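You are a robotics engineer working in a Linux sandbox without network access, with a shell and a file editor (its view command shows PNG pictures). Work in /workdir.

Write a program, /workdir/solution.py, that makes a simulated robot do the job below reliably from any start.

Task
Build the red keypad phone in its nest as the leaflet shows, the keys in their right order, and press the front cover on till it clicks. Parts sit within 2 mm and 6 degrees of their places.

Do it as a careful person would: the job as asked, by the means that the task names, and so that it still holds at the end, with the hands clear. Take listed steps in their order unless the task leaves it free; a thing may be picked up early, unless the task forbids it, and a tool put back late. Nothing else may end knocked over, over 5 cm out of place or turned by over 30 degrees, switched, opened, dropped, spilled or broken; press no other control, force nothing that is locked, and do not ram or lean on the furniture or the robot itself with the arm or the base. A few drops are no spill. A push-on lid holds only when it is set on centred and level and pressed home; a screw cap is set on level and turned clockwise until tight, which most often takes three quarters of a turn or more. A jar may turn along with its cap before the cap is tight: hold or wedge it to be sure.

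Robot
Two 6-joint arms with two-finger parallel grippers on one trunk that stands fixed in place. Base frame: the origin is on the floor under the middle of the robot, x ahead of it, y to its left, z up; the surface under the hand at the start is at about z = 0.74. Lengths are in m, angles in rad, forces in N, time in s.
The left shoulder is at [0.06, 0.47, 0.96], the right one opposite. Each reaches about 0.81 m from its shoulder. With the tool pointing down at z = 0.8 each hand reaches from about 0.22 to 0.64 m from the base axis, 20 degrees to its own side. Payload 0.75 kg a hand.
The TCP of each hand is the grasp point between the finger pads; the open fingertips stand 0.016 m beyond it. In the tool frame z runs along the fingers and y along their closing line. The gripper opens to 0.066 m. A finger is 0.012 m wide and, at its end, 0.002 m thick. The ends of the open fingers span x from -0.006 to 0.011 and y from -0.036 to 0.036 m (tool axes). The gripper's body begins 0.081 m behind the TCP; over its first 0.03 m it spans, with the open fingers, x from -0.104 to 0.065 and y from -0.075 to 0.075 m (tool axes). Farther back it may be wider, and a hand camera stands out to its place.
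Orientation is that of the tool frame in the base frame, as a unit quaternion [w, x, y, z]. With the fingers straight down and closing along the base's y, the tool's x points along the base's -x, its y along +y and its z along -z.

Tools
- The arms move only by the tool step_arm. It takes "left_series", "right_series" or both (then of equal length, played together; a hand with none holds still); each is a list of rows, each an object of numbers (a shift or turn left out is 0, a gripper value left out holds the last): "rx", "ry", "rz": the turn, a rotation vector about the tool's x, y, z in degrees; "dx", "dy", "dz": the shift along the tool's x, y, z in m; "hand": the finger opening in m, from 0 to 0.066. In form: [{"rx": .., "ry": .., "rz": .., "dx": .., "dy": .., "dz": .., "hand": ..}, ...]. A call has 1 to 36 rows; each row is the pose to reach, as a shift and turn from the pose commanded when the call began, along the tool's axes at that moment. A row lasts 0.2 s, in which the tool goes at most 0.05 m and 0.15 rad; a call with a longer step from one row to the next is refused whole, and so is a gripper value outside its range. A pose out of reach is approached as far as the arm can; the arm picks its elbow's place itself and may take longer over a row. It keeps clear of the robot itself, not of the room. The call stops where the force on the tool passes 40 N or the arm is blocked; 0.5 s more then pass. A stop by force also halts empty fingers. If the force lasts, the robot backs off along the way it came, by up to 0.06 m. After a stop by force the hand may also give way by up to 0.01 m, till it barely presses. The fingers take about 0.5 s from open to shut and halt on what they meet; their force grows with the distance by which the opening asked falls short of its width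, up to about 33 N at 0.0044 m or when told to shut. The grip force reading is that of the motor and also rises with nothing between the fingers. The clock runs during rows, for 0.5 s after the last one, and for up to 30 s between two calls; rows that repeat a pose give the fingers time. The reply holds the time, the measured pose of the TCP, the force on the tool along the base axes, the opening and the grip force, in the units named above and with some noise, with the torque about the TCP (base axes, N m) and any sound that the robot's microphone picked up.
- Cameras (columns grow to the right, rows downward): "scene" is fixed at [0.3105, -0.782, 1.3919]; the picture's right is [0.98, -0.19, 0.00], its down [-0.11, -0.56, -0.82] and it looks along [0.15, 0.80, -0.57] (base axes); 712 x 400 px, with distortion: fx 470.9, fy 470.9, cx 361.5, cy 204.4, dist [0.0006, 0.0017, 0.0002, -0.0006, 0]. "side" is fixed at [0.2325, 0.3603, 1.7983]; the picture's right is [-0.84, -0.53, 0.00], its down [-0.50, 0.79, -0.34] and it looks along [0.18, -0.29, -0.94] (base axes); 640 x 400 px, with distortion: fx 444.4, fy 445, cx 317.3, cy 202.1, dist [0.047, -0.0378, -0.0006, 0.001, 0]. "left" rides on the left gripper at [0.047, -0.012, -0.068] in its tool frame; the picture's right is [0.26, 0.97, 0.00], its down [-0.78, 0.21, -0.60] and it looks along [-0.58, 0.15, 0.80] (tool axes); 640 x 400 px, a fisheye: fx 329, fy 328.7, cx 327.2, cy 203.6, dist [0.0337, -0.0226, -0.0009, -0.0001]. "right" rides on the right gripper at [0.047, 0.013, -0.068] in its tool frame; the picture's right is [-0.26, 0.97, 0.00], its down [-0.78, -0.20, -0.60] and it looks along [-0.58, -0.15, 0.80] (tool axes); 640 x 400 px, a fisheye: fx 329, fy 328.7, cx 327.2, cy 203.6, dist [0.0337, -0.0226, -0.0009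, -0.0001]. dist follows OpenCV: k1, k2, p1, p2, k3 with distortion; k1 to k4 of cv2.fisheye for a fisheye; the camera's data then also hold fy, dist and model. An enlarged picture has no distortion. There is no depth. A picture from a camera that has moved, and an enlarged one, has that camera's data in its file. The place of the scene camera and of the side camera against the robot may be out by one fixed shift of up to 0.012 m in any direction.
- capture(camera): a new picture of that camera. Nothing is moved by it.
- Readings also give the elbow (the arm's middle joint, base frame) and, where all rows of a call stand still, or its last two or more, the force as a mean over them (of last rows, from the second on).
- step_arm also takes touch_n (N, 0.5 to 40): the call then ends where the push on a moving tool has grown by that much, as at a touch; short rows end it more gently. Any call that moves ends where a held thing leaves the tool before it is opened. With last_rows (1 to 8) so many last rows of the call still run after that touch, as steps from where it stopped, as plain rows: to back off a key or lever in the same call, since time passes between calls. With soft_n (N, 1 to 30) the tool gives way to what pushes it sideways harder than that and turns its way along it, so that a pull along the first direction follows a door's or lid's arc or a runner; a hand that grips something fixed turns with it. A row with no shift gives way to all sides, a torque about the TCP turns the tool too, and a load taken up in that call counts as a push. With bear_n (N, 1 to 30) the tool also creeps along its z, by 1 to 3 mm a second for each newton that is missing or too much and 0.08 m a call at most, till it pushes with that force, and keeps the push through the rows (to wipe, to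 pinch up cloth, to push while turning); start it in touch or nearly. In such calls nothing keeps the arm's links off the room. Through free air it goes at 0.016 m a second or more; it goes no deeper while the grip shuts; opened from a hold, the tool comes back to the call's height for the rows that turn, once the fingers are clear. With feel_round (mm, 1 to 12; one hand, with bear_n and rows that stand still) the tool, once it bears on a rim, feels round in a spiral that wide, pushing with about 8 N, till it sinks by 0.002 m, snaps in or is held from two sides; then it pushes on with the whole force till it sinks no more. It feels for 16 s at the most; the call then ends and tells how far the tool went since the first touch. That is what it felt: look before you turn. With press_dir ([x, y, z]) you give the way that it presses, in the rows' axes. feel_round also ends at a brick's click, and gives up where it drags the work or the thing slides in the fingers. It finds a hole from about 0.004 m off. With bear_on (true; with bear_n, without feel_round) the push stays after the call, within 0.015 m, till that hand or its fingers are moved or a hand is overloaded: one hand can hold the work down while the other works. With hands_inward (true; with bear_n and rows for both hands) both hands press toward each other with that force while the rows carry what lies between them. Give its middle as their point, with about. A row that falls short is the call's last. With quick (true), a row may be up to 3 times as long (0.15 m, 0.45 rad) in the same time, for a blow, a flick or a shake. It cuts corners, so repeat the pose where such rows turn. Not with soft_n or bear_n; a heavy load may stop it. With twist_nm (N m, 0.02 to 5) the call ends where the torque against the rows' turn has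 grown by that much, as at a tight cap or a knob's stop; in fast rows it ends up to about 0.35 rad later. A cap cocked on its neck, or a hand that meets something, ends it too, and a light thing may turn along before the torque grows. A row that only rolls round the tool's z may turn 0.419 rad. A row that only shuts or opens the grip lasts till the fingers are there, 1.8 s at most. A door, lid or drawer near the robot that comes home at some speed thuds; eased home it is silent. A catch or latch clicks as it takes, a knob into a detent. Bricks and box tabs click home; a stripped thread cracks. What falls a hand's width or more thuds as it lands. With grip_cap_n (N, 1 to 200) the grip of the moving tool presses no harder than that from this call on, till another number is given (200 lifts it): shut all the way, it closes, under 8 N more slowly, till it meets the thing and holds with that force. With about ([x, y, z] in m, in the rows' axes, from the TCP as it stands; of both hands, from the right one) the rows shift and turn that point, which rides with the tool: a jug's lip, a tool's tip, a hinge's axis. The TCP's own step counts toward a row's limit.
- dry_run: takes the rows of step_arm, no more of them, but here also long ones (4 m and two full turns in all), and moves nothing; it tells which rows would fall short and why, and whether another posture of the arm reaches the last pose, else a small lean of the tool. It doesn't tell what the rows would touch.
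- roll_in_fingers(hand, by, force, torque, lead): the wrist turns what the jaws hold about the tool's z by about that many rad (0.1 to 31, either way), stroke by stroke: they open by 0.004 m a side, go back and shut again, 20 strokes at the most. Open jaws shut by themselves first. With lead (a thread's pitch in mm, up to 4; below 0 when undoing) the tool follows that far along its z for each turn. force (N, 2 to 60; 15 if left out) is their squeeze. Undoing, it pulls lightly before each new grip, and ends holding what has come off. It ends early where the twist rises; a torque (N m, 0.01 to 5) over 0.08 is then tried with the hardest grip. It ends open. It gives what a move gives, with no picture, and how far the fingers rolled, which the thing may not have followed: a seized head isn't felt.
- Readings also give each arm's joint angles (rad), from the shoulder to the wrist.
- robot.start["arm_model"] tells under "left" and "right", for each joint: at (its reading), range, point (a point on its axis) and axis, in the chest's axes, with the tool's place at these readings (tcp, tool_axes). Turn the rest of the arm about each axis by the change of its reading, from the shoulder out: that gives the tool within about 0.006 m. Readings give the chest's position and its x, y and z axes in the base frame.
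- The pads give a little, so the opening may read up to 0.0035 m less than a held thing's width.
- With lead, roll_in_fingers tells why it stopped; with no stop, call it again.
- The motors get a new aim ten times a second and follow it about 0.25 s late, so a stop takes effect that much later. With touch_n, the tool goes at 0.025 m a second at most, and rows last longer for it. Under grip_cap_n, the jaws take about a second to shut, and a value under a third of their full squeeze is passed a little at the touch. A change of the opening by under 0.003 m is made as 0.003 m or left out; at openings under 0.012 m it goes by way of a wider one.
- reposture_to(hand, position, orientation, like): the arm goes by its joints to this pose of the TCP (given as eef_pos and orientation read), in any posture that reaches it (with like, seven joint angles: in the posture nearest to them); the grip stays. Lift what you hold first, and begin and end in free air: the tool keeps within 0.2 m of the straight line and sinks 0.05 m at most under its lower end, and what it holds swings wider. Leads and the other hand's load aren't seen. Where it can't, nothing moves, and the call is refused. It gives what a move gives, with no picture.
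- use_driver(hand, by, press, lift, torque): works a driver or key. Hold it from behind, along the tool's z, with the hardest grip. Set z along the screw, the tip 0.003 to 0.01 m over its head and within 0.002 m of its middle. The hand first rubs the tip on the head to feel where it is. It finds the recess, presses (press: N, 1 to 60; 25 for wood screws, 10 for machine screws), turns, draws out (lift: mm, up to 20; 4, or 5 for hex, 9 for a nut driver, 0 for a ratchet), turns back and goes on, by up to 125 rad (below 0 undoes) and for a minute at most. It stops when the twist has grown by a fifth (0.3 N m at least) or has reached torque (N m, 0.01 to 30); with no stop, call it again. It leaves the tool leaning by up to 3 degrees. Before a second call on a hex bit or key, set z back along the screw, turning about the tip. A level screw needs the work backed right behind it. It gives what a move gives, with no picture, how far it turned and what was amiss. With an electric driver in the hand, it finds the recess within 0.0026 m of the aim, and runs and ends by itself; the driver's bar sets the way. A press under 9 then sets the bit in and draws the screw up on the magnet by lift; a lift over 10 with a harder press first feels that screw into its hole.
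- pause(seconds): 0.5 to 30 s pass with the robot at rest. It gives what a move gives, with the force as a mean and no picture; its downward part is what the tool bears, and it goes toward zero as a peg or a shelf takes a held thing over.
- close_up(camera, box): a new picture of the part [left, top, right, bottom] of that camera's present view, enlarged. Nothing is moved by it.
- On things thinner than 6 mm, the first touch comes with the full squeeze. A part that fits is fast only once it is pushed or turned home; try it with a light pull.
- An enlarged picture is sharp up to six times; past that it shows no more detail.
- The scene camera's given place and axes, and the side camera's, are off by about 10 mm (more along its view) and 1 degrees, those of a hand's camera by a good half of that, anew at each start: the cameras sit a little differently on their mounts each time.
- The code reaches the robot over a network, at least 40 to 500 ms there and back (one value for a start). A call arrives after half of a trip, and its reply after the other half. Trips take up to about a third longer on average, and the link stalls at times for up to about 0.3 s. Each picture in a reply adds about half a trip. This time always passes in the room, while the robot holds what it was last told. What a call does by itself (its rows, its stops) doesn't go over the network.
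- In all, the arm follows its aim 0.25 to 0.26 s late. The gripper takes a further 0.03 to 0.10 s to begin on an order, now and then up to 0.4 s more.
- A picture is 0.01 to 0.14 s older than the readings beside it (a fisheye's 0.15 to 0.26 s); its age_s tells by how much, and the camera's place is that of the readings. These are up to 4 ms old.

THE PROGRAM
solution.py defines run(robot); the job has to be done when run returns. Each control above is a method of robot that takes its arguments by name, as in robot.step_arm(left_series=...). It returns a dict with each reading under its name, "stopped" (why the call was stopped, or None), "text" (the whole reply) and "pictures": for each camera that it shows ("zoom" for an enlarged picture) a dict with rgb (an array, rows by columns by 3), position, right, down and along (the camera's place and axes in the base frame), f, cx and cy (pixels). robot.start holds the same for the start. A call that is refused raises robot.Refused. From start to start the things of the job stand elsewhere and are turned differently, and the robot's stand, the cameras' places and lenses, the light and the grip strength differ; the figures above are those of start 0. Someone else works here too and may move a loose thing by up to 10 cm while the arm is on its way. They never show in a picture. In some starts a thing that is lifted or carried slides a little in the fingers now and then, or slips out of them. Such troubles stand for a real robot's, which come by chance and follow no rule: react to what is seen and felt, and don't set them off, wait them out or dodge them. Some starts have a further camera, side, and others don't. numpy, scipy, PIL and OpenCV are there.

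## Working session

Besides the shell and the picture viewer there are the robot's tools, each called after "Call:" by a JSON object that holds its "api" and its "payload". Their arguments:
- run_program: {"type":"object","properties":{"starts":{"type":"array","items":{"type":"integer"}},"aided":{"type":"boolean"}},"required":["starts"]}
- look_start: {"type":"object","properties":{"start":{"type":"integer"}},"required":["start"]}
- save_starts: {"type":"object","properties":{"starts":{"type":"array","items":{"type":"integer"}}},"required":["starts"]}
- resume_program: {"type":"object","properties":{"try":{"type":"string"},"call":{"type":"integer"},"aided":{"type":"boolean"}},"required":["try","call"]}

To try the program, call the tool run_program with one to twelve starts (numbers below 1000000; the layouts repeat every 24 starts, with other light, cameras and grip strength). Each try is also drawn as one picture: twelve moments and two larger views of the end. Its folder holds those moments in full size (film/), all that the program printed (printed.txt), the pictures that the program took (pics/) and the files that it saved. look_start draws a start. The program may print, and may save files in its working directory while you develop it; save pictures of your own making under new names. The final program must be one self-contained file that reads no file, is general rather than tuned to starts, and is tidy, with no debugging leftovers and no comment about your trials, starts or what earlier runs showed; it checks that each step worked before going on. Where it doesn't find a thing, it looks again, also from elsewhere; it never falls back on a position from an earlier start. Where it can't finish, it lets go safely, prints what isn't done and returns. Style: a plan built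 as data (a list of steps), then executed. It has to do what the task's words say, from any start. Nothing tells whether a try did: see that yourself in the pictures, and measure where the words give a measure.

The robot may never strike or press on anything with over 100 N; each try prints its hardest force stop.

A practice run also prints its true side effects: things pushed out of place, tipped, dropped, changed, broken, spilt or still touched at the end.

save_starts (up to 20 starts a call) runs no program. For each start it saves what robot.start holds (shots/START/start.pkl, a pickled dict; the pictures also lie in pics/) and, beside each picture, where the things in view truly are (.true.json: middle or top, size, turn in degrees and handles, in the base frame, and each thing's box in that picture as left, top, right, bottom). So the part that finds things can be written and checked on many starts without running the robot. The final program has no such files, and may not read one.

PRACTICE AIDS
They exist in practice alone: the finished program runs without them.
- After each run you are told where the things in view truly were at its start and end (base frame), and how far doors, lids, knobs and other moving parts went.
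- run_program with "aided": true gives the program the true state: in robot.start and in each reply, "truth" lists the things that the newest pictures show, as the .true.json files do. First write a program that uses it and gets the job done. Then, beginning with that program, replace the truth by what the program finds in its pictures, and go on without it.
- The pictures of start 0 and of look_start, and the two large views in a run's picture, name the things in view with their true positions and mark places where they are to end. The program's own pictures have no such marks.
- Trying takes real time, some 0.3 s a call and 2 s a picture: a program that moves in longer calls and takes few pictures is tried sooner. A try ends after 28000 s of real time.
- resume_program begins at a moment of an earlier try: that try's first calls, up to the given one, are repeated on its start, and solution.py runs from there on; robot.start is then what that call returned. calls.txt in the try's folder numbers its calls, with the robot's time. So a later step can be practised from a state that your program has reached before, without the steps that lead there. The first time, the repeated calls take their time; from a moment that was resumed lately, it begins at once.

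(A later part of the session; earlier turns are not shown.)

```bash
cd /workdir; cat src/1_geometry.py src/2_models.py
```

```text
"""Build the red keypad phone in its nest.

The hand cameras are calibrated against the fingers and the nest, the parts are found by
fitting their shapes to pictures, and each is carried to its seat and checked there.
Poses are 4 x 4 matrices in the base frame; lengths are in m unless they are marked mm.
"""
import functools
import itertools
from dataclasses import dataclass, field

import cv2
import numpy as np
from scipy.optimize import least_squares
from scipy.spatial.transform import Rotation

cv2.setNumThreads(1)

MM = 0.001
DEG = np.pi / 180
UP = np.array([0.0, 0.0, 1.0])


class Trouble(Exception):
    """Something did not go as it should."""


class Stopped(Trouble):
    """The robot ended a move early."""


class Lost(Trouble):
    """A part is not where it was expected."""


# ---------------------------------------------------------------- poses

def turn(vector):
    """The rotation matrix of a rotation vector."""
    return cv2.Rodrigues(np.array(vector, float))[0]


def turn_vector(matrix):
    return cv2.Rodrigues(np.ascontiguousarray(matrix))[0].ravel()


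def about_x(angle):
    c, s = np.cos(angle), np.sin(angle)
    return np.array([[1.0, 0, 0], [0, c, -s], [0, s, c]])


def about_y(angle):
    c, s = np.cos(angle), np.sin(angle)
    return np.array([[c, 0, s], [0, 1.0, 0], [-s, 0, c]])


def about_z(angle):
    c, s = np.cos(angle), np.sin(angle)
    return np.array([[c, -s, 0], [s, c, 0], [0, 0, 1.0]])


def pose(rotation=None, position=(0, 0, 0)):
    result = np.eye(4)
    result[:3, 3] = position
    if rotation is not None:
        result[:3, :3] = rotation
    return result


def inverse(frame):
    return pose(frame[:3, :3].T, -frame[:3, :3].T @ frame[:3, 3])


def carry(frame, points):
    """Points given in a frame, in the frame that it stands in."""
    return np.asarray(points) @ frame[:3, :3].T + frame[:3, 3]


def shifted(frame, shift):
    return pose(frame[:3, :3], frame[:3, 3] + shift)


def turned_about(point, rotation):
    return pose(rotation, point - rotation @ point)


def twist(numbers):
    """The pose of six numbers: a shift and a rotation vector."""
    return pose(turn(numbers[3:]), numbers[:3])


def difference(first, second):
    """The six numbers that lead from one pose to another, in the axes of the first."""
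    step = inverse(first) @ second
    return np.concatenate([step[:3, 3], turn_vector(step[:3, :3])])


def tilt_of(frame):
    return np.arccos(np.clip(frame[2, 2], -1, 1))


def yaw_of(frame):
    return np.arctan2(frame[1, 0], frame[0, 0])


def unit(vector):
    return np.asarray(vector, float) / np.linalg.norm(vector)


def from_quaternion(quaternion):
    w, axis = quaternion[0], np.array(quaternion[1:], float)
    size = np.linalg.norm(axis)
    return turn(axis / max(size, 1e-12) * 2 * np.arctan2(size, w))


def to_quaternion(matrix):
    vector = turn_vector(matrix)
    angle = np.linalg.norm(vector)
    return [float(np.cos(angle / 2))] + (vector / max(angle, 1e-12) * np.sin(angle / 2)).tolist()


# ---------------------------------------------------------------- kinematics

SHOULDER = {"left": np.array([0.06, 0.47, 0.96]), "right": np.array([0.06, -0.47, 0.96])}
UPPER_ARM = np.array([0.06, 0.0, 0.3])
FOREARM = 0.3
HAND = 0.2
JOINT_MIN = np.array([-3.0, -1.8, 0.45, -2.6, 0.25, -2.95])
JOINT_MAX = np.array([3.0, 1.235, 3.0, 2.6, 2.0, 2.95])
FINGERS_DOWN = np.diag([-1.0, 1.0, -1.0])
TIP = np.array([0.0041, 0.0, 0.0148])


def chain(side, joints):
    """The tool's pose, with the axes of the six joints and a point on each."""
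    waist = about_z(joints[0])
    upper = waist @ about_y(joints[1])
    fore = upper @ about_y(joints[2])
    rolled = fore @ about_z(joints[3])
    hand = rolled @ about_y(joints[4]) @ about_z(joints[5])
    shoulder = SHOULDER[side]
    elbow = shoulder + upper @ UPPER_ARM
    wrist = elbow + fore[:, 2] * FOREARM
    axes = np.array([UP, upper[:, 1], fore[:, 1], fore[:, 2], rolled[:, 1], hand[:, 2]])
    points = np.array([shoulder, shoulder, elbow, wrist, wrist, wrist])
    return pose(hand, wrist + hand[:, 2] * HAND), axes, points


def tool_at(side, joints):
    return chain(side, joints)[0]


def joints_at(side, tool):
    """The joints for a tool pose; the arm is stretched where the pose is too far."""
    wrist = tool[:3, 3] - HAND * tool[:3, 2] - SHOULDER[side]
    upper, crank = np.linalg.norm(UPPER_ARM), np.arctan2(UPPER_ARM[0], UPPER_ARM[2])
    bend = np.arccos(np.clip((wrist @ wrist - upper ** 2 - FOREARM ** 2) / (2 * upper * FOREARM), -1, 1))
    waist = np.arctan2(wrist[1], wrist[0])
    slope = np.arctan2(np.hypot(wrist[0], wrist[1]), wrist[2])
    lift = slope - np.arctan2(FOREARM * np.sin(bend), upper + FOREARM * np.cos(bend)) - crank
    rest = (about_z(waist) @ about_y(lift + bend + crank)).T @ tool[:3, :3]
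    return np.array([waist, lift, bend + crank, np.arctan2(rest[1, 2], rest[0, 2]),
                     np.arccos(np.clip(rest[2, 2], -1, 1)), np.arctan2(rest[2, 1], -rest[2, 0])])


def in_range(joints, slack=0.0):
    return bool((joints > JOINT_MIN + slack).all() and (joints < JOINT_MAX - slack).all())


def jacobian(side, joints, point):
    """How a point on the tool moves, and the tool turns, with each joint."""
    _, axes, points = chain(side, joints)
    return np.hstack([np.cross(axes, point - points), axes]).T


def tool_pose(position, yaw=0.0, lean=0.0):
    """Fingers down, turned about the vertical and leaning about their closing line."""
    return pose(about_z(yaw) @ FINGERS_DOWN @ about_y(lean), position)



# ---------------------------------------------------------------- shapes (given in mm)

COLOURS = {"mat": (66, 150, 153), "white": (228, 226, 212), "dark": (52, 52, 54), "red": (185, 48, 52),
           "green": (52, 130, 72), "blue": (62, 105, 200), "yellow": (232, 180, 60),
           "grey": (170, 170, 165), "navy": (35, 48, 66)}
CORNERS = ((1, 1), (-1, 1), (-1, -1), (1, -1))
WALL_SHADE = 0.62


def rect(width, length, x=0.0, y=0.0, radius=0.0):
    arc = np.linspace(0, 1, 5) if radius else [0]
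    return np.array([(x + a * (width / 2 - radius) + radius * np.cos((k + t) * np.pi / 2),
                      y + b * (length / 2 - radius) + radius * np.sin((k + t) * np.pi / 2))
                     for k, (a, b) in enumerate(CORNERS) for t in arc])


def span(x0, x1, y0, y1):
    return rect(abs(x1 - x0), abs(y1 - y0), (x0 + x1) / 2, (y0 + y1) / 2)


def disc(diameter, x=0.0, y=0.0, count=16):
    angles = np.arange(count) * 2 * np.pi / count
    return np.column_stack([x + diameter / 2 * np.cos(angles), y + diameter / 2 * np.sin(angles)])


def oval(x, y, half_width, half_height):
    ring = disc(2, count=14) * (half_width, half_height) + (x, y)
    return np.vstack([ring, ring[:1]]).ravel()


def stroke(numbers, width):
    """The outline of a pen stroke through x, y, x, y, ..."""
    line = np.reshape(numbers, (-1, 2))
    along = np.gradient(line, axis=0)
    across = along[:, ::-1] * (1, -1) / np.linalg.norm(along, axis=1, keepdims=True) * width / 2
    return np.vstack([line + across, (line - across)[::-1]])


@dataclass
class Slab:
    """An outline drawn up from one height to another, tapering if it has another outline on top."""
    colour: str
    bottom: float
    top: float
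    outline: np.ndarray
    holes: tuple = ()
    top_outline: np.ndarray = None
    shade: float = 1.0
    trust: float = 1.0

    def rings(self, height):
        outline = self.outline
        if self.top_outline is not None:
            outline = outline + (self.top_outline - outline) * (height - self.bottom) / (self.top - self.bottom)
        loops = [outline] + [hole[::-1] for hole in self.holes]
        return [np.column_stack([loop, np.full(len(loop), height)]) * MM for loop in loops]


def print_on(colour, height, outline, **options):
    return Slab(colour, height, height, np.array(outline, float), **options)


def guides(colour, bottom, top, x, y, width, length, arm, chamfer, shade=1.0):
    """The four chamfered corners of a pocket."""
    slabs, thick = [], 1.6
    for a, b in CORNERS:
        def block(x0, x1, y0, y1):
            return span(x + a * (width / 2 + x0), x + a * (width / 2 + x1),
                        y + b * (length / 2 + y0), y + b * (length / 2 + y1))
        slabs += [Slab(colour, bottom, top, block(0, thick, -arm, thick), (), block(chamfer, thick, -arm, thick), shade),
                  Slab(colour, bottom, top, block(-arm, 0, 0, thick), (), block(-arm, 0, chamfer, thick), shade)]
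    return slabs


class Shape:
    """A stack of slabs, as faces to paint and edges to look for. Its origin is the middle of its foot."""

    def __init__(self, size, slabs, lettered=False):
        self.size, self.slabs, self.lettered = np.array(size) * MM, slabs, lettered
        self.middle = UP * self.size[2] / 2
        self.radius = np.linalg.norm(self.size) / 2
        self.corners = np.array(list(itertools.product((-0.5, 0.5), (-0.5, 0.5), (0, 1)))) * self.size
        self.colours = np.array([np.array(COLOURS[slab.colour]) * slab.shade * shade
                                 for slab in slabs for shade in (1, WALL_SHADE)], np.float32)
        levels = sorted({height for slab in slabs for height in (slab.bottom, slab.top)})
        self.caps = [(slab.rings(slab.bottom), slab.rings(slab.top)) for slab in slabs]
        pieces, whole = [], []
        for index, slab in enumerate(slabs):
            cuts = [height for height in levels if slab.bottom <= height <= slab.top]
            pieces += [(index, quad) for low, high in zip(cuts, cuts[1:]) for quad in self.quads(slab, low, high)]
            whole += [(index, quad) for quad in self.quads(slab, slab.bottom, slab.top)]
        self.piece_slab, self.pieces = map(np.array, zip(*pieces))
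        self.wall_slab, self.walls = map(np.array, zip(*whole))
        lengths = [len(ring) for rings, _ in self.caps for ring in rings]
        self.previous_wall = np.concatenate([np.roll(np.arange(end - length, end), 1)
                                             for end, length in zip(np.cumsum(lengths), lengths)])
        self.wall_trust = np.array([slab.trust for slab in slabs])[self.wall_slab]

    @staticmethod
    def quads(slab, low, high):
        return [quad for below, above in zip(slab.rings(low), slab.rings(high))
                for quad in np.stack([below, np.roll(below, -1, 0), np.roll(above, -1, 0), above], axis=1)]


NEST_TOP, SHELL_FLOOR, SHELL_RIM, BOARD_SEAT, BOARD_TOP = 8.3, 1.3, 5.7, 7.1, 1.2
PINS = ((18, 54), (-18, 54), (21, -56), (-21, -56))


def nest_shape():
    top, tall = NEST_TOP, NEST_TOP + 5
    slabs = [Slab("white", 0, top, rect(100, 170.2, radius=1.5)),
             print_on("yellow", top, [(-9.9, 70.5), (9.9, 70.5), (0, 83.1)]),
             Slab("white", top, tall, span(-28.1, 28.1, -62.5, -68.4), (), span(-28.1, 28.1, -64.9, -68.4))]
    for a, b in CORNERS:
        slabs += [Slab("grey", top, top + 2.2, disc(8, a * 42.3, b * 76.4)),
                  print_on("dark", top + 2.2, disc(2.7, a * 42.3, b * 76.4, 12)),
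                  Slab("white", top, tall, span(a * 28.1, a * 34.3, b * 46.7, b * 68.4), (),
                       span(a * 30.6, a * 34.3, b * 46.7, b * 68.4))]
    slabs += [Slab("white", top, tall, span(a * 12.2, a * 28.1, 62.5, 68.4), (), span(a * 12.2, a * 28.1, 64.9, 68.4))
              for a in (1, -1)]
    return Shape((100, 170, top), slabs)


def shell_shape():
    floor, inside = SHELL_FLOOR, rect(52.8, 120.8, radius=4.4)
    slabs = [Slab("red", 0, floor, inside, shade=0.8, trust=0),
             Slab("red", 0, SHELL_RIM, rect(56, 124, radius=6), (inside,)),
             Slab("red", 2, SHELL_RIM, span(-7, 7, 62, 65.4))]
    for a in (-1, 0, 1):
        slabs += [Slab("yellow", floor, 4.6, rect(2, 2, a * 6, 8.8)),
                  print_on("red", floor, rect(14.8, 1, -10.5, 34 + a * 3.5), shade=0.4)]
    for x, y in PINS:
        slabs += [Slab("red", floor, BOARD_SEAT, disc(5.1, x, y), shade=0.9),
                  Slab("red", BOARD_SEAT, 9.9, disc(2.4, x, y, 10), trust=0.5),
                  Slab("red", 9.9, 12, disc(2.4, x, y, 10), (), disc(0.6, x, y, 10), trust=0)]
    for pocket in ((0, -18, 34.7, 50.7, 6), (-10.5, 34, 20.7, 14.7, 4), (14.5, 34, 10.7, 10.7, 4)):
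        slabs += guides("red", floor, 4, *pocket, chamfer=1, shade=0.9)
    return Shape((56, 124, SHELL_RIM), slabs)


def cover_shape():
    outline, window = rect(56, 124, radius=6), span(-20.2, 20.2, 15.1, 43)
    return Shape((56, 124, 8), [
        Slab("red", 0, 5.6, outline, (rect(52.8, 120.8, radius=4.4),)),
        Slab("red", 5.6, 8, outline, (span(-21.8, 21.8, -52.1, 3.8), window)),
        print_on("dark", 8, span(-24.2, 24.2, 6.6, 46.5), holes=(window,)),
        *(print_on("dark", 8, rect(11.3, 0.9, 0, 52.3 + a * 1.8)) for a in (-1, 0, 1))])


def battery_shape():
    return Shape((34, 50, 5.5), [
        Slab("dark", 0, 5.5, rect(34, 50, radius=1.6)),
        print_on("white", 5.5, span(-16.4, 16.4, -24.45, 18)),
        print_on("blue", 5.5, span(-16.4, 16.4, -10.1, -2.6)),
        print_on("grey", 5.5, span(-10.3, 10.5, -20.5, -13.6), shade=0.8, trust=0),
        *(print_on("yellow", 5.5, rect(4.2, 4.6, a * 6.1, 21.8)) for a in (-1, 0, 1))])


def board_shape():
    top = BOARD_TOP
    return Shape((50, 118, top), [
        Slab("green", 0, top, rect(50, 118, radius=3.8), tuple(disc(2.9, x, y, 10) for x, y in PINS)),
        print_on("white", top, span(-23.3, 23.3, -51.8, 4.1)),
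        print_on("yellow", top, span(-8, 8, 9, 12.5)),
        *(print_on("grey", top, disc(5.5, a * 14, -2 - b * 11)) for a in (-1, 0, 1) for b in range(5)),
        *guides("white", top, 3.2, 0, 27, 42.7, 34.7, 6, 0.7),
        *guides("white", top, 3.2, 0, 52.4, 14.7, 6.7, 2.5, 0.7)])


def display_shape():
    return Shape((42, 34, 3.5), [
        Slab("white", 0, 3.5, rect(42, 34, radius=0.6)),
        print_on("navy", 3.5, span(-19.45, 19.45, -10.9, 15.5)),
        print_on("yellow", 3.5, span(-8.45, 8.45, -16.55, -12.4))])


def frame_shape():
    return Shape((49, 63.6, 2.4), [
        Slab("dark", 0, 2.4, span(-24.5, 24.5, -31.8, -24), (disc(3.2, 21, -29, 12), disc(3.2, -21, -29, 12)), shade=1.3),
        *(Slab("dark", 0, 2.4, span(a * 20.9, a * 24.5, -24, 31.8), (), span(a * 21.9, a * 24.5, -24, 31.8), 1.2)
          for a in (1, -1)),
        *(Slab("dark", 0, 2.4, rect(41.8, 1.05, 0, -13.6 + 11 * k)) for k in range(4)),
        Slab("dark", 0, 2.4, span(-20.9, 20.9, 29.8, 31.8))])


SIX = (1.3, 1.5, 0.85, 2.2, 0.1, 2.4, -0.95, 1.9, -1.45, 0.5, -1.45, -0.9, -1, -2.1, 0, -2.48,
       1, -2.1, 1.4, -1, 1.05, -0.1, 0.1, 0.28, -1, -0.2)
HANDSET = (1.55, [(-3.7, -1.65, -2.65, 0.75), (-2.9, 0.88, 2.9, 0.88), (2.65, 0.75, 3.7, -1.65)])
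GLYPHS = {  # the pen's width and its strokes
    "1": (1.0, [(0.1, 2.8, 0.1, -2.5), (-1.85, -2.45, 2, -2.45), (-1.85, 1.45, -0.1, 2.45)]),
    "2": (1.0, [(-1.45, 1.15, -1.05, 2.05, 0, 2.35, 1, 2.05, 1.3, 1.2, 0.85, 0.25, -0.9, -1.25, -1.55, -2.3),
                (-2.05, -2.42, 1.92, -2.42)]),
    "3": (1.0, [(-1.45, 1.25, -1, 2.1, 0, 2.35, 1, 2.05, 1.25, 1.2, 0.8, 0.3, -0.65, 0),
                (0, 0, 1.05, -0.45, 1.42, -1.3, 1.05, -2.15, 0, -2.47, -1.05, -2.15, -1.5, -1.3)]),
    "4": (0.95, [(0.87, 2.8, 0.87, -2.85), (-2.25, -1.28, 2.15, -1.28), (-1.8, -1.1, 0.6, 2.6)]),
    "5": (1.0, [(1.7, 2.38, -1.35, 2.38), (-1.2, 2.8, -1.4, -0.35),
                (-1.1, -0.1, 0.2, 0.42, 1.15, 0, 1.48, -1, 1.05, -2.05, 0, -2.43, -1, -2.15, -1.5, -1.45)]),
    "6": (1.0, [SIX]),
    "7": (1.05, [(-2, 2.3, 1.88, 2.3), (1.45, 2.1, 0.3, 0.3, -0.4, -1.4, -0.6, -2.85)]),
    "8": (1.0, [oval(0, 1.28, 1.3, 1.12), oval(0, -1.2, 1.47, 1.25)]),
    "9": (1.0, [-np.array(SIX) - 0.04]),
    "0": (1.0, [oval(-0.07, 0, 1.45, 2.45)]),
    "*": (0.7, [(-0.07, -0.75, -0.07 + 1.55 * np.sin(k * 72 * DEG), -0.75 + 1.55 * np.cos(k * 72 * DEG))
                for k in range(5)]),
    "#": (0.58, [(-1.55, -2.85, -0.35, 2.75), (0.35, -2.85, 1.55, 2.75),
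                 (-1.95, 0.88, 2.15, 0.88), (-2.15, -1.08, 1.98, -1.08)]),
    "call": HANDSET,
    "OK": (0.8, [oval(-2.05, 0, 1.65, 1.73), (0.93, 2, 0.93, -2.08), (1.2, -0.5, 3.7, 2), (2.1, 0.1, 3.8, -2.08)]),
    "end": HANDSET}
KEY_GROUNDS = {"call": "green", "OK": "dark", "end": "red"}


def row_shape(keys):
    top = 6.2
    slabs = [Slab("white", 0, 3, rect(41, 9, radius=1.2))]
    for x, key in zip((-14, 0, 14), keys):
        slabs.append(Slab("white", 3, top, rect(13, 9, x, 0, 1.5)))
        if key in KEY_GROUNDS:
            slabs.append(print_on(KEY_GROUNDS[key], top, rect(11.6, 7.55, x, 0, 0.8), shade=1.25))
        width, strokes = GLYPHS[key]
        slabs += [print_on("white" if key in KEY_GROUNDS else "dark", top, stroke(line, width) + (x, 0), trust=0.7)
                  for line in strokes]
    return Shape((41, 9, top), slabs, lettered=keys[0] not in KEY_GROUNDS)


def capped_shape(size, colour, outline, cap_colour, cap):
    return Shape(size, [Slab(colour, 0, size[2], outline), print_on(cap_colour, size[2], cap)])


def finger_section(back, side, opening, margin=0.0):
    """A finger's cross-section, so many mm behind its tip, in the tool's x and y."""
    inner, middle = opening / MM / 2 - 0.2, TIP[0] / MM
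    return span(middle - 5 - 0.368 * back - margin, middle + 5 + 0.199 * back + margin,
                side * (inner + 0.103 * back - margin), side * (inner + 1.45 + 0.448 * back + margin))


def fingers_shape(opening, near, far, margin=0.0):
    """Both fingers in the tool's frame, between two distances behind their tips."""
    tip = TIP[2] / MM
    return Shape((30, 60, 30), [
        Slab("dark", tip - far, tip - near + margin, finger_section(far, side, opening, margin), (),
             finger_section(near, side, opening, margin), 0.8) for side in (1, -1)])


NEST = nest_shape()
SHAPES = {
    "back shell": shell_shape(),
    "motor": capped_shape((10, 10, 5), "grey", disc(10, count=24), "blue", disc(8, count=24)),
    "speaker": capped_shape((20, 14, 5), "dark", rect(20, 14, radius=3), "white", rect(15.1, 9, radius=3)),
    "battery": battery_shape(),
    "board": board_shape(),
    "earpiece": capped_shape((14, 6, 3.5), "dark", rect(14, 6, radius=1), "yellow", rect(13.1, 5.1, radius=0.6)),
    "display": display_shape(),
    "key frame": frame_shape(),
    "call row": row_shape(("call", "OK", "end")),
    "row 123": row_shape("123"),
    "row 456": row_shape("456"),
    "row 789": row_shape("789"),
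    "row *0#": row_shape("*0#"),
    "front cover": cover_shape()}
```

```bash
cd /workdir; cat src/3_vision.py
```

```text
# ---------------------------------------------------------------- fitting shapes to pictures

OVERSAMPLE = 2
NEAREST = 0.004
HIDDEN = 1
PROFILE = 5
REACH = 4
PROFILE_WEIGHTS = np.exp(-0.5 * (np.arange(-PROFILE, PROFILE + 1) / 2.2) ** 2).astype(np.float32)


class Picture:
    """A pinhole picture, the pose of its camera and the shapes that hide a part of it."""

    def __init__(self, rgb, focal, centre, camera, hiding=()):
        self.rgb, self.focal, self.centre, self.camera, self.hiding = rgb, focal, centre, camera, hiding
        self.size = np.array(rgb.shape[1::-1])
        self.hues = None

    def project(self, seen):
        """The pixels of points given in the camera's frame."""
        return seen[..., :2] / np.maximum(seen[..., 2:], NEAREST) * self.focal + self.centre

    def pixels(self, points):
        return self.project(carry(inverse(self.camera), points))

    def shows(self, pixels, margin=0):
        return ((pixels >= margin) & (pixels <= self.size - 1 - margin)).all(axis=-1)

    def scale_at(self, point):
        """Pixels per metre at a point."""
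        return self.focal / max(carry(inverse(self.camera), point)[2], NEAREST)

    def cut_out(self, points, reduction):
        """The part of the picture about these points, made smaller."""
        pixels, margin = self.pixels(points), 20 * reduction
        low = np.clip(pixels.min(axis=0) - margin, 0, self.size - 2 * reduction).astype(int)
        high = np.clip(pixels.max(axis=0) + margin, low + 2 * reduction, self.size).astype(int)
        size = (high - low) // reduction
        high = low + size * reduction
        rgb = cv2.resize(self.rgb[low[1]:high[1], low[0]:high[0]], tuple(size), interpolation=cv2.INTER_AREA)
        return Picture(cv2.GaussianBlur(rgb.astype(np.float32), (0, 0), 0.6), self.focal / reduction,
                       (self.centre - low + 0.5) / reduction - 0.5, self.camera, self.hiding)


def facing(quads, eye):
    normals = np.cross(quads[:, 1] - quads[:, 0], quads[:, 3] - quads[:, 0])
    return ((eye - quads[:, 0]) * normals).sum(axis=1) > 0


def in_front(loop):
    """What is left of a loop of points before the camera."""
    if loop[:, 2].min() >= NEAREST:
        return loop
    kept = []
    for a, b in zip(loop, np.roll(loop, -1, 0)):
        if a[2] >= NEAREST:
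            kept.append(a)
        if (a[2] >= NEAREST) != (b[2] >= NEAREST):
            kept.append(a + (b - a) * (NEAREST - a[2]) / (b[2] - a[2]))
    return np.reshape(kept, (-1, 3))


def paint(canvas, picture, shape, place, first, plain=False):
    """Paint the numbers of a shape's faces from far to near, layer by layer."""
    seen = inverse(picture.camera) @ place
    eye = inverse(seen)[:3, 3]

    def grid(points):
        return np.round(np.clip((picture.project(points) + 0.5) * OVERSAMPLE - 0.5, -3e4, 3e4) * 16).astype(np.int32)

    faces = []
    for index, (slab, (under, over)) in enumerate(zip(shape.slabs, shape.caps)):
        if eye[2] > slab.top * MM:
            faces.append((slab.top * MM - eye[2], index, 2 * index, over))
        elif eye[2] < slab.bottom * MM < slab.top * MM:
            faces.append((eye[2] - slab.bottom * MM, -index, 2 * index, under))
    front = facing(shape.pieces, eye)
    pieces = shape.pieces[front]
    away, quads = pieces.mean(axis=1) - eye, carry(seen, pieces)
    faces += [(-abs(step[2]), -np.hypot(step[0], step[1]), 2 * index + 1, grid(in_front(quad)) if near else drawn)
              for step, index, quad, drawn, near in zip(away.round(7), shape.piece_slab[front].tolist(), quads,
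                                                        grid(quads), quads[..., 2].min(axis=1) < NEAREST)]
    for _, _, face, outline in sorted(faces, key=lambda face: face[:2]):
        loops = [outline] if face % 2 else [grid(in_front(carry(seen, loop))) for loop in outline]
        if len(loops[0]):
            cv2.fillPoly(canvas, [loop for loop in loops if len(loop)], first if plain else first + face, cv2.LINE_8, 4)


def render(picture, scene):
    """The face numbers that (shape, pose) pairs give, their colours, and the last shape's first number."""
    canvas = np.zeros(picture.size[::-1] * OVERSAMPLE, np.uint16)
    colours, first = [np.array([COLOURS["mat"], COLOURS["dark"]], np.float32)], 0
    for shape, place in scene:
        first = sum(map(len, colours))
        paint(canvas, picture, shape, place, first)
        colours.append(shape.colours)
    for shape, place in picture.hiding:
        paint(canvas, picture, shape, place, HIDDEN, plain=True)
    return canvas, np.vstack(colours), first


def face_at(canvas, pixels):
    index = np.round((pixels + 0.5) * OVERSAMPLE - 0.5).astype(int)
    return canvas[np.clip(index[..., 1], 0, canvas.shape[0] - 1),
                  np.clip(index[..., 0], 0, canvas.shape[1] - 1)].astype(int)


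def edge_points(picture, shape, place, canvas, first):
    """Points along the visible edges: in the shape, in the picture, their normals and their trust."""
    seen = inverse(picture.camera) @ place
    eye, walls = inverse(seen)[:3, 3], shape.walls
    tall = walls[:, 3, 2] > walls[:, 0, 2]
    front = facing(walls, eye)
    starts = np.vstack([walls[:, 3], walls[:, 0], walls[:, 0]])
    ends = np.vstack([walls[:, 2], walls[:, 1], walls[:, 3]])
    trust = np.tile(shape.wall_trust, 3) * np.concatenate([
        front | (eye[2] > walls[:, 3, 2]), tall & (front | (eye[2] < walls[:, 0, 2])),
        tall & (front != front[shape.previous_wall])])
    seen_starts, seen_ends = carry(seen, starts), carry(seen, ends)
    lines = picture.project(seen_ends) - picture.project(seen_starts)
    lengths = np.linalg.norm(lines, axis=1)
    usable = np.minimum(lengths, 1500) * (trust > 0) * (np.minimum(seen_starts[:, 2], seen_ends[:, 2]) > 0.01)
    run = np.cumsum(usable)
    spacing = np.clip(run[-1] / 600, 2.5, 7)
    marks = np.arange(spacing / 2, run[-1], spacing)
    edge = np.searchsorted(run, marks)
    points = ends[edge] + (starts[edge] - ends[edge]) * ((run[edge] - marks) / usable[edge])[:, None]
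    pixels = picture.project(carry(seen, points))
    normals = lines[edge, ::-1] * (1, -1) / lengths[edge, None]
    faces = face_at(canvas, pixels[:, None] + normals[:, None] * np.array([-1, 1, -3.5, 3.5])[:, None])
    own = (faces[:, :2] - first) // 2 == np.tile(shape.wall_slab, 3)[edge, None]
    keep = (faces[:, 0] != faces[:, 1]) & own.any(axis=1) & (faces != HIDDEN).all(axis=1) & picture.shows(pixels, 4)
    return points[keep], pixels[keep], normals[keep], trust[edge][keep] * spacing / 6


@dataclass
class Edges:
    """Points of a shape, each with the line in the picture on which it was found."""
    points: np.ndarray
    normals: np.ndarray
    offsets: np.ndarray
    weights: np.ndarray
    sought: float

    def misses(self, picture, place):
        """How many pixels each point is off its line, and how that changes with a twist of the shape."""
        seen = inverse(picture.camera) @ place
        points = carry(seen, self.points)
        inward = -(self.normals * points[:, :2]).sum(axis=1) / points[:, 2]
        slopes = np.column_stack([self.normals, inward]) * (picture.focal / points[:, 2:]) @ seen[:3, :3]
        return ((self.normals * picture.project(points)).sum(axis=1) - self.offsets,
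                np.hstack([slopes, np.cross(self.points, slopes)]))


def find_edges(picture, shape, place, behind):
    """Search across each edge for the change of colour that the rendering has there."""
    canvas, colours, first = render(picture, [*behind, (shape, place)])
    points, pixels, normals, trust = edge_points(picture, shape, place, canvas, first)
    if len(points) < 8:
        return None

    def across(steps):
        return pixels[:, None] + normals[:, None] * steps[:, None]

    wanted = colours[face_at(canvas, across(np.arange(-4 * (PROFILE + 3), 4 * (PROFILE + 3) + 1) / 4))]
    wanted = cv2.GaussianBlur(wanted, (0, 1), sigmaX=3.6, sigmaY=0.01)[:, ::4]
    wanted = (wanted[:, 2:] - wanted[:, :-2])[:, 2:-2]
    line, along = across(np.arange(-PROFILE - REACH - 1, PROFILE + REACH + 2)), normals[:, None, ::-1] * (-1, 1)
    found = sum(cv2.remap(picture.rgb, (line + step * along).astype(np.float32), None, cv2.INTER_LINEAR,
                          borderMode=cv2.BORDER_REPLICATE) for step in (-1.3, 0, 1.3)) / 3
    found = np.lib.stride_tricks.sliding_window_view(found[:, 2:] - found[:, :-2], 2 * PROFILE + 1, axis=1)
    strength = np.einsum("nkc,nkc,k->n", wanted, wanted, PROFILE_WEIGHTS)[:, None] + 1e-6
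    likeness = np.einsum("ndck,nkc->nd", found, wanted * PROFILE_WEIGHTS[:, None]) / np.sqrt(
        strength * (np.einsum("ndck,ndck,k->nd", found, found, PROFILE_WEIGHTS) + 60 + 0.02 * strength))
    steps = np.arange(-REACH, REACH + 1)
    best = np.argmax((likeness - 0.12 * (steps / REACH) ** 2)[:, 1:-1], axis=1) + 1
    before, peak, after = (likeness[np.arange(len(best)), best + k] for k in (-1, 0, 1))
    shift = steps[best] + np.clip(0.5 * (before - after) / np.minimum(before - 2 * peak + after, -1e-6), -1, 1)
    sought = trust * np.clip(np.sqrt(strength[:, 0]) / 60, 0, 1)
    sure = np.clip((peak - 0.45) / 0.35, 0, 1) * (peak >= np.maximum(before, after) - 0.03)
    return Edges(points, normals, (normals * pixels).sum(axis=1) + shift, sought * sure, sought.sum())


def spread(shift, angle):
    """The covariance of a pose with so much doubt in its position and its turn."""
    return np.diag(np.concatenate([np.broadcast_to(shift, 3), np.broadcast_to(angle, 3)]) ** 2)


@dataclass
class Estimate:
    """A pose, its covariance in its own axes, and the share of the edges that bore it out."""
    pose: np.ndarray
    covariance: np.ndarray
    score: float = 0.0

    def moved(self, frame):
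        return Estimate(frame @ self.pose, self.covariance, self.score)

    def loosened(self, shift, angle):
        return Estimate(self.pose, self.covariance + spread(shift, angle), self.score)


CAMERA_DOUBT = spread(0.25 * MM, 0.15 * DEG)


def reductions_for(picture, shape, guess, finest):
    """From the coarsest picture that the guess needs down to the finest."""
    scale = picture.scale_at(carry(guess.pose, shape.middle))
    doubt = np.sqrt(np.diag(guess.covariance))
    blur = (doubt[:3].max() + doubt[3:].max() * shape.radius * 0.5) * scale
    coarsest = min(blur / 1.5, np.sort(shape.size)[1] * scale / 7)
    levels = [level for level in (16, 11, 8, 5, 3, 2, 1) if finest < level <= coarsest]
    return levels + [finest, finest]


def fit(picture, shape, guess, behind=(), camera_doubt=CAMERA_DOUBT, finest=1, start=None):
    """What is known of a shape's pose once this picture is added to the guess."""
    start = start or guess
    place = start.pose
    pull = np.linalg.inv(guess.covariance + camera_doubt)
    for reduction in reductions_for(picture, shape, start, finest):
        part = picture.cut_out(carry(place, shape.walls.reshape(-1, 3)), reduction)
        edges = find_edges(part, shape, place, behind)
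        if edges is None and reduction == finest:
            return Estimate(guess.pose, guess.covariance)
        if edges is None:
            continue
        for tolerance in (2.0, 2.0, 1.2, 1.0, 0.8):
            misses, slopes = edges.misses(part, place)
            weights = edges.weights / (1 + (misses / tolerance) ** 2) ** 2
            information = slopes.T @ (slopes * weights[:, None])
            gradient = slopes.T @ (weights * misses)
            last = place
            place = place @ twist(-np.linalg.solve(information + pull, gradient + pull @ difference(guess.pose, place)))
    score = (edges.weights * np.exp(-0.5 * misses ** 2)).sum() / max(edges.sought, 8.0)
    ray = unit(carry(inverse(place), picture.camera[:3, 3]))
    depth_doubt = picture.focal / picture.scale_at(place[:3, 3]) * 0.08 * MM / shape.radius
    doubt = camera_doubt + np.pad(np.outer(ray, ray) * depth_doubt ** 2, (0, 3))
    damping = np.linalg.inv(np.eye(6) + information @ doubt)
    prior = np.linalg.inv(guess.covariance)
    covariance = np.linalg.inv(damping @ information + prior)
    step = -covariance @ (damping @ gradient + prior @ difference(guess.pose, last))
    return Estimate(last @ twist(step), covariance, score)


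# ---------------------------------------------------------------- searching pictures for shapes

HUES = {"mat": (-0.46, -0.245), "white": (-0.01, 0.02), "red": (0.52, 0.26), "green": (-0.42, 0.06),
        "blue": (-0.21, -0.47), "yellow": (0.12, 0.42), "dark": (-0.07, -0.06)}
MAT, WHITE, DARK = (list(HUES).index(name) for name in ("mat", "white", "dark"))
INK = len(HUES)
FACES = {"top": np.eye(3), "near side": about_x(-np.pi / 2), "far side": about_x(np.pi / 2), "foot": about_x(np.pi)}
CHANCE = np.random.default_rng(1)


def hue_of(rgb):
    """The number of the nearest hue, for colours as they are in neutral light."""
    rgb = np.asarray(rgb, np.float32)
    light = rgb.max(axis=-1)
    red = (rgb[..., 0] - rgb[..., 1]) / (light + 30)
    yellow = ((rgb[..., 0] + rgb[..., 1]) / 2 - rgb[..., 2]) / (light + 30)
    hue = np.argmin([(red - a) ** 2 + (yellow - b) ** 2 for a, b in HUES.values()], axis=0)
    return np.where((hue == WHITE) | (hue == DARK), np.where(light > 112, WHITE, DARK),
                    np.where(light < 45, DARK, hue)).astype(np.uint8)


HUE_TABLE = hue_of(np.moveaxis(np.mgrid[2:256:4, 2:256:4, 2:256:4], 0, -1))


def hues_in(picture):
    """The hue of each pixel, with the light judged by the colour of the mat."""
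    if picture.hues is None:
        red, green, blue = sample = picture.rgb[::4, ::4].reshape(-1, 3).T.astype(float)
        mat = (green > 1.5 * red) & (blue > 1.5 * red) & (np.abs(green - blue) < 0.2 * green) & (green > 60)
        gain = np.array(COLOURS["mat"]) / np.median(sample[:, mat], axis=1) if mat.mean() > 0.02 else np.ones(3)
        rgb = cv2.GaussianBlur(picture.rgb, (3, 3), 0.6) * gain.astype(np.float32)
        picture.hues = HUE_TABLE[tuple(np.moveaxis(np.minimum(rgb, 255).astype(np.uint8) // 4, -1, 0))]
    return picture.hues


def hidden_in(picture):
    return render(picture, [])[0][::OVERSAMPLE, ::OVERSAMPLE] == HIDDEN


def with_ink(hues, rgb, scale):
    """The hues, with a spot of ink for each small dark mark that white encloses."""
    light, hues = np.uint8(rgb[..., 0]), hues.copy()
    brightest = cv2.dilate(light, np.ones((int(4 * MM * scale) | 1,) * 2, np.uint8))
    stats = cv2.connectedComponentsWithStats(np.uint8((light < 0.7 * brightest) | (brightest < 100)), connectivity=4)[2]
    for left, top, width, height, _ in stats[1:]:
        if 1.7 * MM < max(width, height) / scale < 7.5 * MM:
            cv2.circle(hues, (int(left + width // 2), int(top + height // 2)), int(3.2 * MM * scale), INK, -1)
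    return hues


def hue_shares(hues, reduction):
    """How much of each hue there is about each pixel of a smaller picture."""
    return np.array([cv2.GaussianBlur(cv2.resize((hues == hue).astype(np.float32), None, fx=1 / reduction,
                                                 fy=1 / reduction, interpolation=cv2.INTER_AREA), (0, 0), 1.1)
                     for hue in range(INK + 1)])


@functools.cache
def probes_of(shape, face):
    """Points on a face of the shape and round it, in groups by the hue to expect, with that hue's share."""
    extent = np.abs(FACES[face] @ shape.size)
    grain = float(np.clip(shape.radius / 14, 0.55 * MM, 3 * MM))
    count = 4 * (int(extent[:2].max() / grain) + 12)
    to_face = pose(FACES[face], -FACES[face] @ shape.middle - UP * extent[2] / 2)
    view = Picture(np.zeros((count, count, 3)), 4 / grain, np.full(2, (count - 1) / 2), pose(about_x(np.pi), UP))
    canvas, colours, _ = render(view, [(shape, to_face)])
    hues = hue_of(colours)[canvas]
    shares = hue_shares(with_ink(hues, colours[canvas], 4 * OVERSAMPLE / grain) if shape.lettered else hues, 4 * OVERSAMPLE)
    x, y = (np.mgrid[:count // 4, :count // 4][::-1] - (count / 4 - 1) / 2) * grain * np.array([1, -1])[:, None, None]
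    outside = np.maximum(np.abs(x) - extent[0] / 2, np.abs(y) - extent[1] / 2) / grain
    groups = []
    for hue, share in enumerate(shares):
        chosen = (outside > 1.5) & (outside < 3) if hue == MAT else share > max(0.6 * share.max(), 0.12)
        points = np.column_stack([x[chosen], y[chosen], np.zeros(chosen.sum())])
        if len(points):
            order = [0]
            while len(order) < min(len(points), 20):
                order.append(np.linalg.norm(points[:, None] - points[order], axis=2).min(axis=1).argmax())
            groups.append((hue, points[order], share[chosen][order], share[outside < 0].sum()))
    return to_face, grain, groups


def search(picture, shape, face, height, allowed=None, count=3):
    """The likeliest poses of a shape that lies on a surface at about this height, with this face up."""
    to_face, grain, groups = probes_of(shape, face)
    level, eye = height - carry(to_face, shape.corners)[:, 2].min(), picture.camera[:3, 3]
    aim = picture.camera[:3, :3] @ np.append((picture.size / 2 - picture.centre) / picture.focal, 1)
    middle = eye + aim * (level - eye[2]) / min(aim[2], -0.3)
    reduction = max(picture.scale_at(middle) * grain, 1.0)
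    hues = with_ink(hues_in(picture), picture.rgb, picture.scale_at(middle)) if shape.lettered else hues_in(picture)
    shares = hue_shares(hues, reduction)
    shares[MAT] = 0.4 + 0.6 * shares[MAT]
    unseen = cv2.resize(hidden_in(picture).astype(np.float32), shares.shape[:0:-1], interpolation=cv2.INTER_AREA)
    shares = np.pad(shares * (1 - unseen), ((0, 0), (1, 1), (1, 1)))
    unseen = np.pad(unseen, 1, constant_values=1)
    to_camera = inverse(picture.camera)

    def cells(seen):
        index = np.clip((picture.project(seen) + 0.5) / reduction + 1, 0, np.array(unseen.shape[::-1]) - 1)
        return index[..., 1].astype(np.int32) * unseen.shape[1] + index[..., 0].astype(np.int32)

    def scores(rotations, positions, probes):
        rotations = (to_camera[:3, :3] @ rotations).astype(np.float32).transpose(0, 2, 1)
        positions = carry(to_camera, positions).astype(np.float32)[:, None]
        total = 1.0
        for hue, points, wanted, _ in groups:
            index = cells(points[:probes].astype(np.float32) @ rotations + positions)
            met = np.minimum(shares[hue].take(index) / wanted[:probes], 1) + 0.45 * unseen.take(index)
            total = total * (0.03 + np.minimum(met, 1).mean(axis=1))
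        return total ** (1 / len(groups))

    reach = 1.6 * (eye[2] - level)
    grid = np.mgrid[-reach:reach:1.5 * grain, -reach:reach:1.5 * grain].reshape(2, -1).T
    spots = np.column_stack([grid + middle[:2], np.full(len(grid), level)])
    spots = spots[picture.shows(picture.pixels(spots)) & (np.linalg.norm(grid, axis=1) <= reach)]
    spots = spots[allowed(spots)] if allowed else spots
    window = (int(2 * shape.radius / grain) | 1,) * 2
    for hue, _, _, amount in groups[1:]:
        around = cv2.boxFilter(shares[hue] + 0.2 * unseen * min(amount / window[0] ** 2, 1), -1, window, normalize=False)
        spots = spots[around.take(cells(carry(to_camera, spots))) > 0.25 * amount]
    if not len(spots):
        return []
    turns = np.array([about_z(yaw) for yaw in np.arange(0, 360, 12) * DEG])
    table = np.array([scores(rotation[None], spots, 7) for rotation in turns])
    best = np.argsort(-table, axis=None)[:150 * count]
    best = best[table.take(best) > 0.45]
    rotations, positions = turns[best // len(spots)], spots[best % len(spots)]
    found = []
    while len(found) < 2 * count and len(positions):
        rotation, position = rotations[0], positions[0]
        apart = np.linalg.norm(positions - position, axis=1) > 4 * grain
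        apart |= np.abs(rotations[:, :, 0] @ rotation[:, 0]) < 0.85
        rotations, positions = rotations[apart], positions[apart]
        found.append(polish(scores, rotation, position, grain, eye))
    found.sort(key=lambda candidate: -candidate[0])
    doubt = spread(np.array([grain, grain, 6 * MM]), np.array([15, 15, 7]) * DEG)
    doubt = np.kron(np.eye(2), FACES[face].T) @ doubt @ np.kron(np.eye(2), FACES[face])
    return [Estimate(place @ to_face, doubt, score) for score, place in found[:count]]


def polish(scores, rotation, position, grain, eye):
    """Improve a rough pose by trying others about it, tilted ones too."""
    change = np.zeros(6)
    steps = np.array([grain, grain, 0.02, 14 * DEG, 14 * DEG, 6 * DEG])
    for _ in range(4):
        tries = change + CHANCE.normal(size=(160, 6)) * steps
        tries[:, 2] = np.clip(tries[:, 2], -0.03, 0.1)
        rotations = Rotation.from_rotvec(tries[:, 3:]).as_matrix() @ rotation
        positions = position + tries[:, :3] * (1, 1, 0) + (eye - position) * tries[:, 2:3]
        results = scores(rotations, positions, None) * (1 - 0.15 * (tries[:, 3:5] ** 2).sum(axis=1))
        order = np.argsort(-results)
        change, steps = tries[order[:12]].mean(axis=0), 0.5 * steps + 0.4 * tries[order[:12]].std(axis=0)
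    return float(results[order[0]]), pose(turn(change[3:]) @ rotation, position + change[:3] * (1, 1, 0)
                                          + (eye - position) * change[2])


def turned_round(estimate, shape):
    """The same estimate with the shape's ends exchanged, about its axis that is nearest to upright."""
    half_turn = np.diag(np.where(np.arange(3) == np.abs(estimate.pose[2, :3]).argmax(), 1.0, -1.0))
    return Estimate(estimate.pose @ turned_about(shape.middle, half_turn), estimate.covariance)


def likeness(picture, shape, place):
    """How well the colours within a shape's outline go with its rendering, from -1 to 1."""
    reduction = max(int(picture.scale_at(place[:3, 3]) * shape.radius / 90), 1)
    part = picture.cut_out(carry(place, shape.corners), reduction)
    canvas, colours, first = render(part, [(shape, place)])
    drawn = cv2.GaussianBlur(cv2.resize(colours[canvas], tuple(part.size), interpolation=cv2.INTER_AREA), (0, 0), 0.9)
    within = cv2.erode(np.uint8(canvas >= first), np.ones((5, 5), np.uint8))[::OVERSAMPLE, ::OVERSAMPLE] > 0
    if within.sum() < 12:
        return 0.0
    drawn, shown = drawn[within] - drawn[within].mean(axis=0), part.rgb[within] - part.rgb[within].mean(axis=0)
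    return float((drawn * shown).sum() / np.sqrt((drawn ** 2 + 4).sum() * (shown ** 2 + 4).sum()))


def standing_out(picture, shape, place):
    """How far the hues within a shape's outline are its own, and those round it are others."""
    canvas, colours, first = render(picture, [(shape, place)])
    canvas, hues = canvas[::OVERSAMPLE, ::OVERSAMPLE], hues_in(picture)
    own = canvas >= first
    distance = cv2.distanceTransform(np.uint8(~own), cv2.DIST_L2, 3) / picture.scale_at(place[:3, 3])
    around = (distance > 0.7 * MM) & (distance < 2.5 * MM) & (canvas != HIDDEN)
    if not own.any() or not around.any():
        return 0.0
    expected = hue_of(colours)[canvas[own]]
    return float((hues[own] == expected).mean() * (hues[around] != np.bincount(expected).argmax()).mean())


def recognise(picture, shapes, guess, behind=()):
    """Which of these shapes of one size lies near the guess, and which way round: its key and its estimate."""
    first = next(iter(shapes.values()))
    rough = int(np.clip(picture.scale_at(guess.pose[:3, 3]) * first.radius / 70, 1, 3))
    best = max((fit(picture, first, way, behind, finest=rough) for way in (guess, turned_round(guess, first))),
               key=lambda estimate: estimate.score)
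    for _ in range(2):
        key, way = max(itertools.product(shapes, (best, turned_round(best, first))),
                       key=lambda choice: likeness(picture, shapes[choice[0]], choice[1].pose))
        best = fit(picture, shapes[key], Estimate(way.pose, guess.covariance), behind,
                   start=way.loosened(0.7 * MM, 2 * DEG))
        if best.score < 0.25:
            break
    return key, best
```

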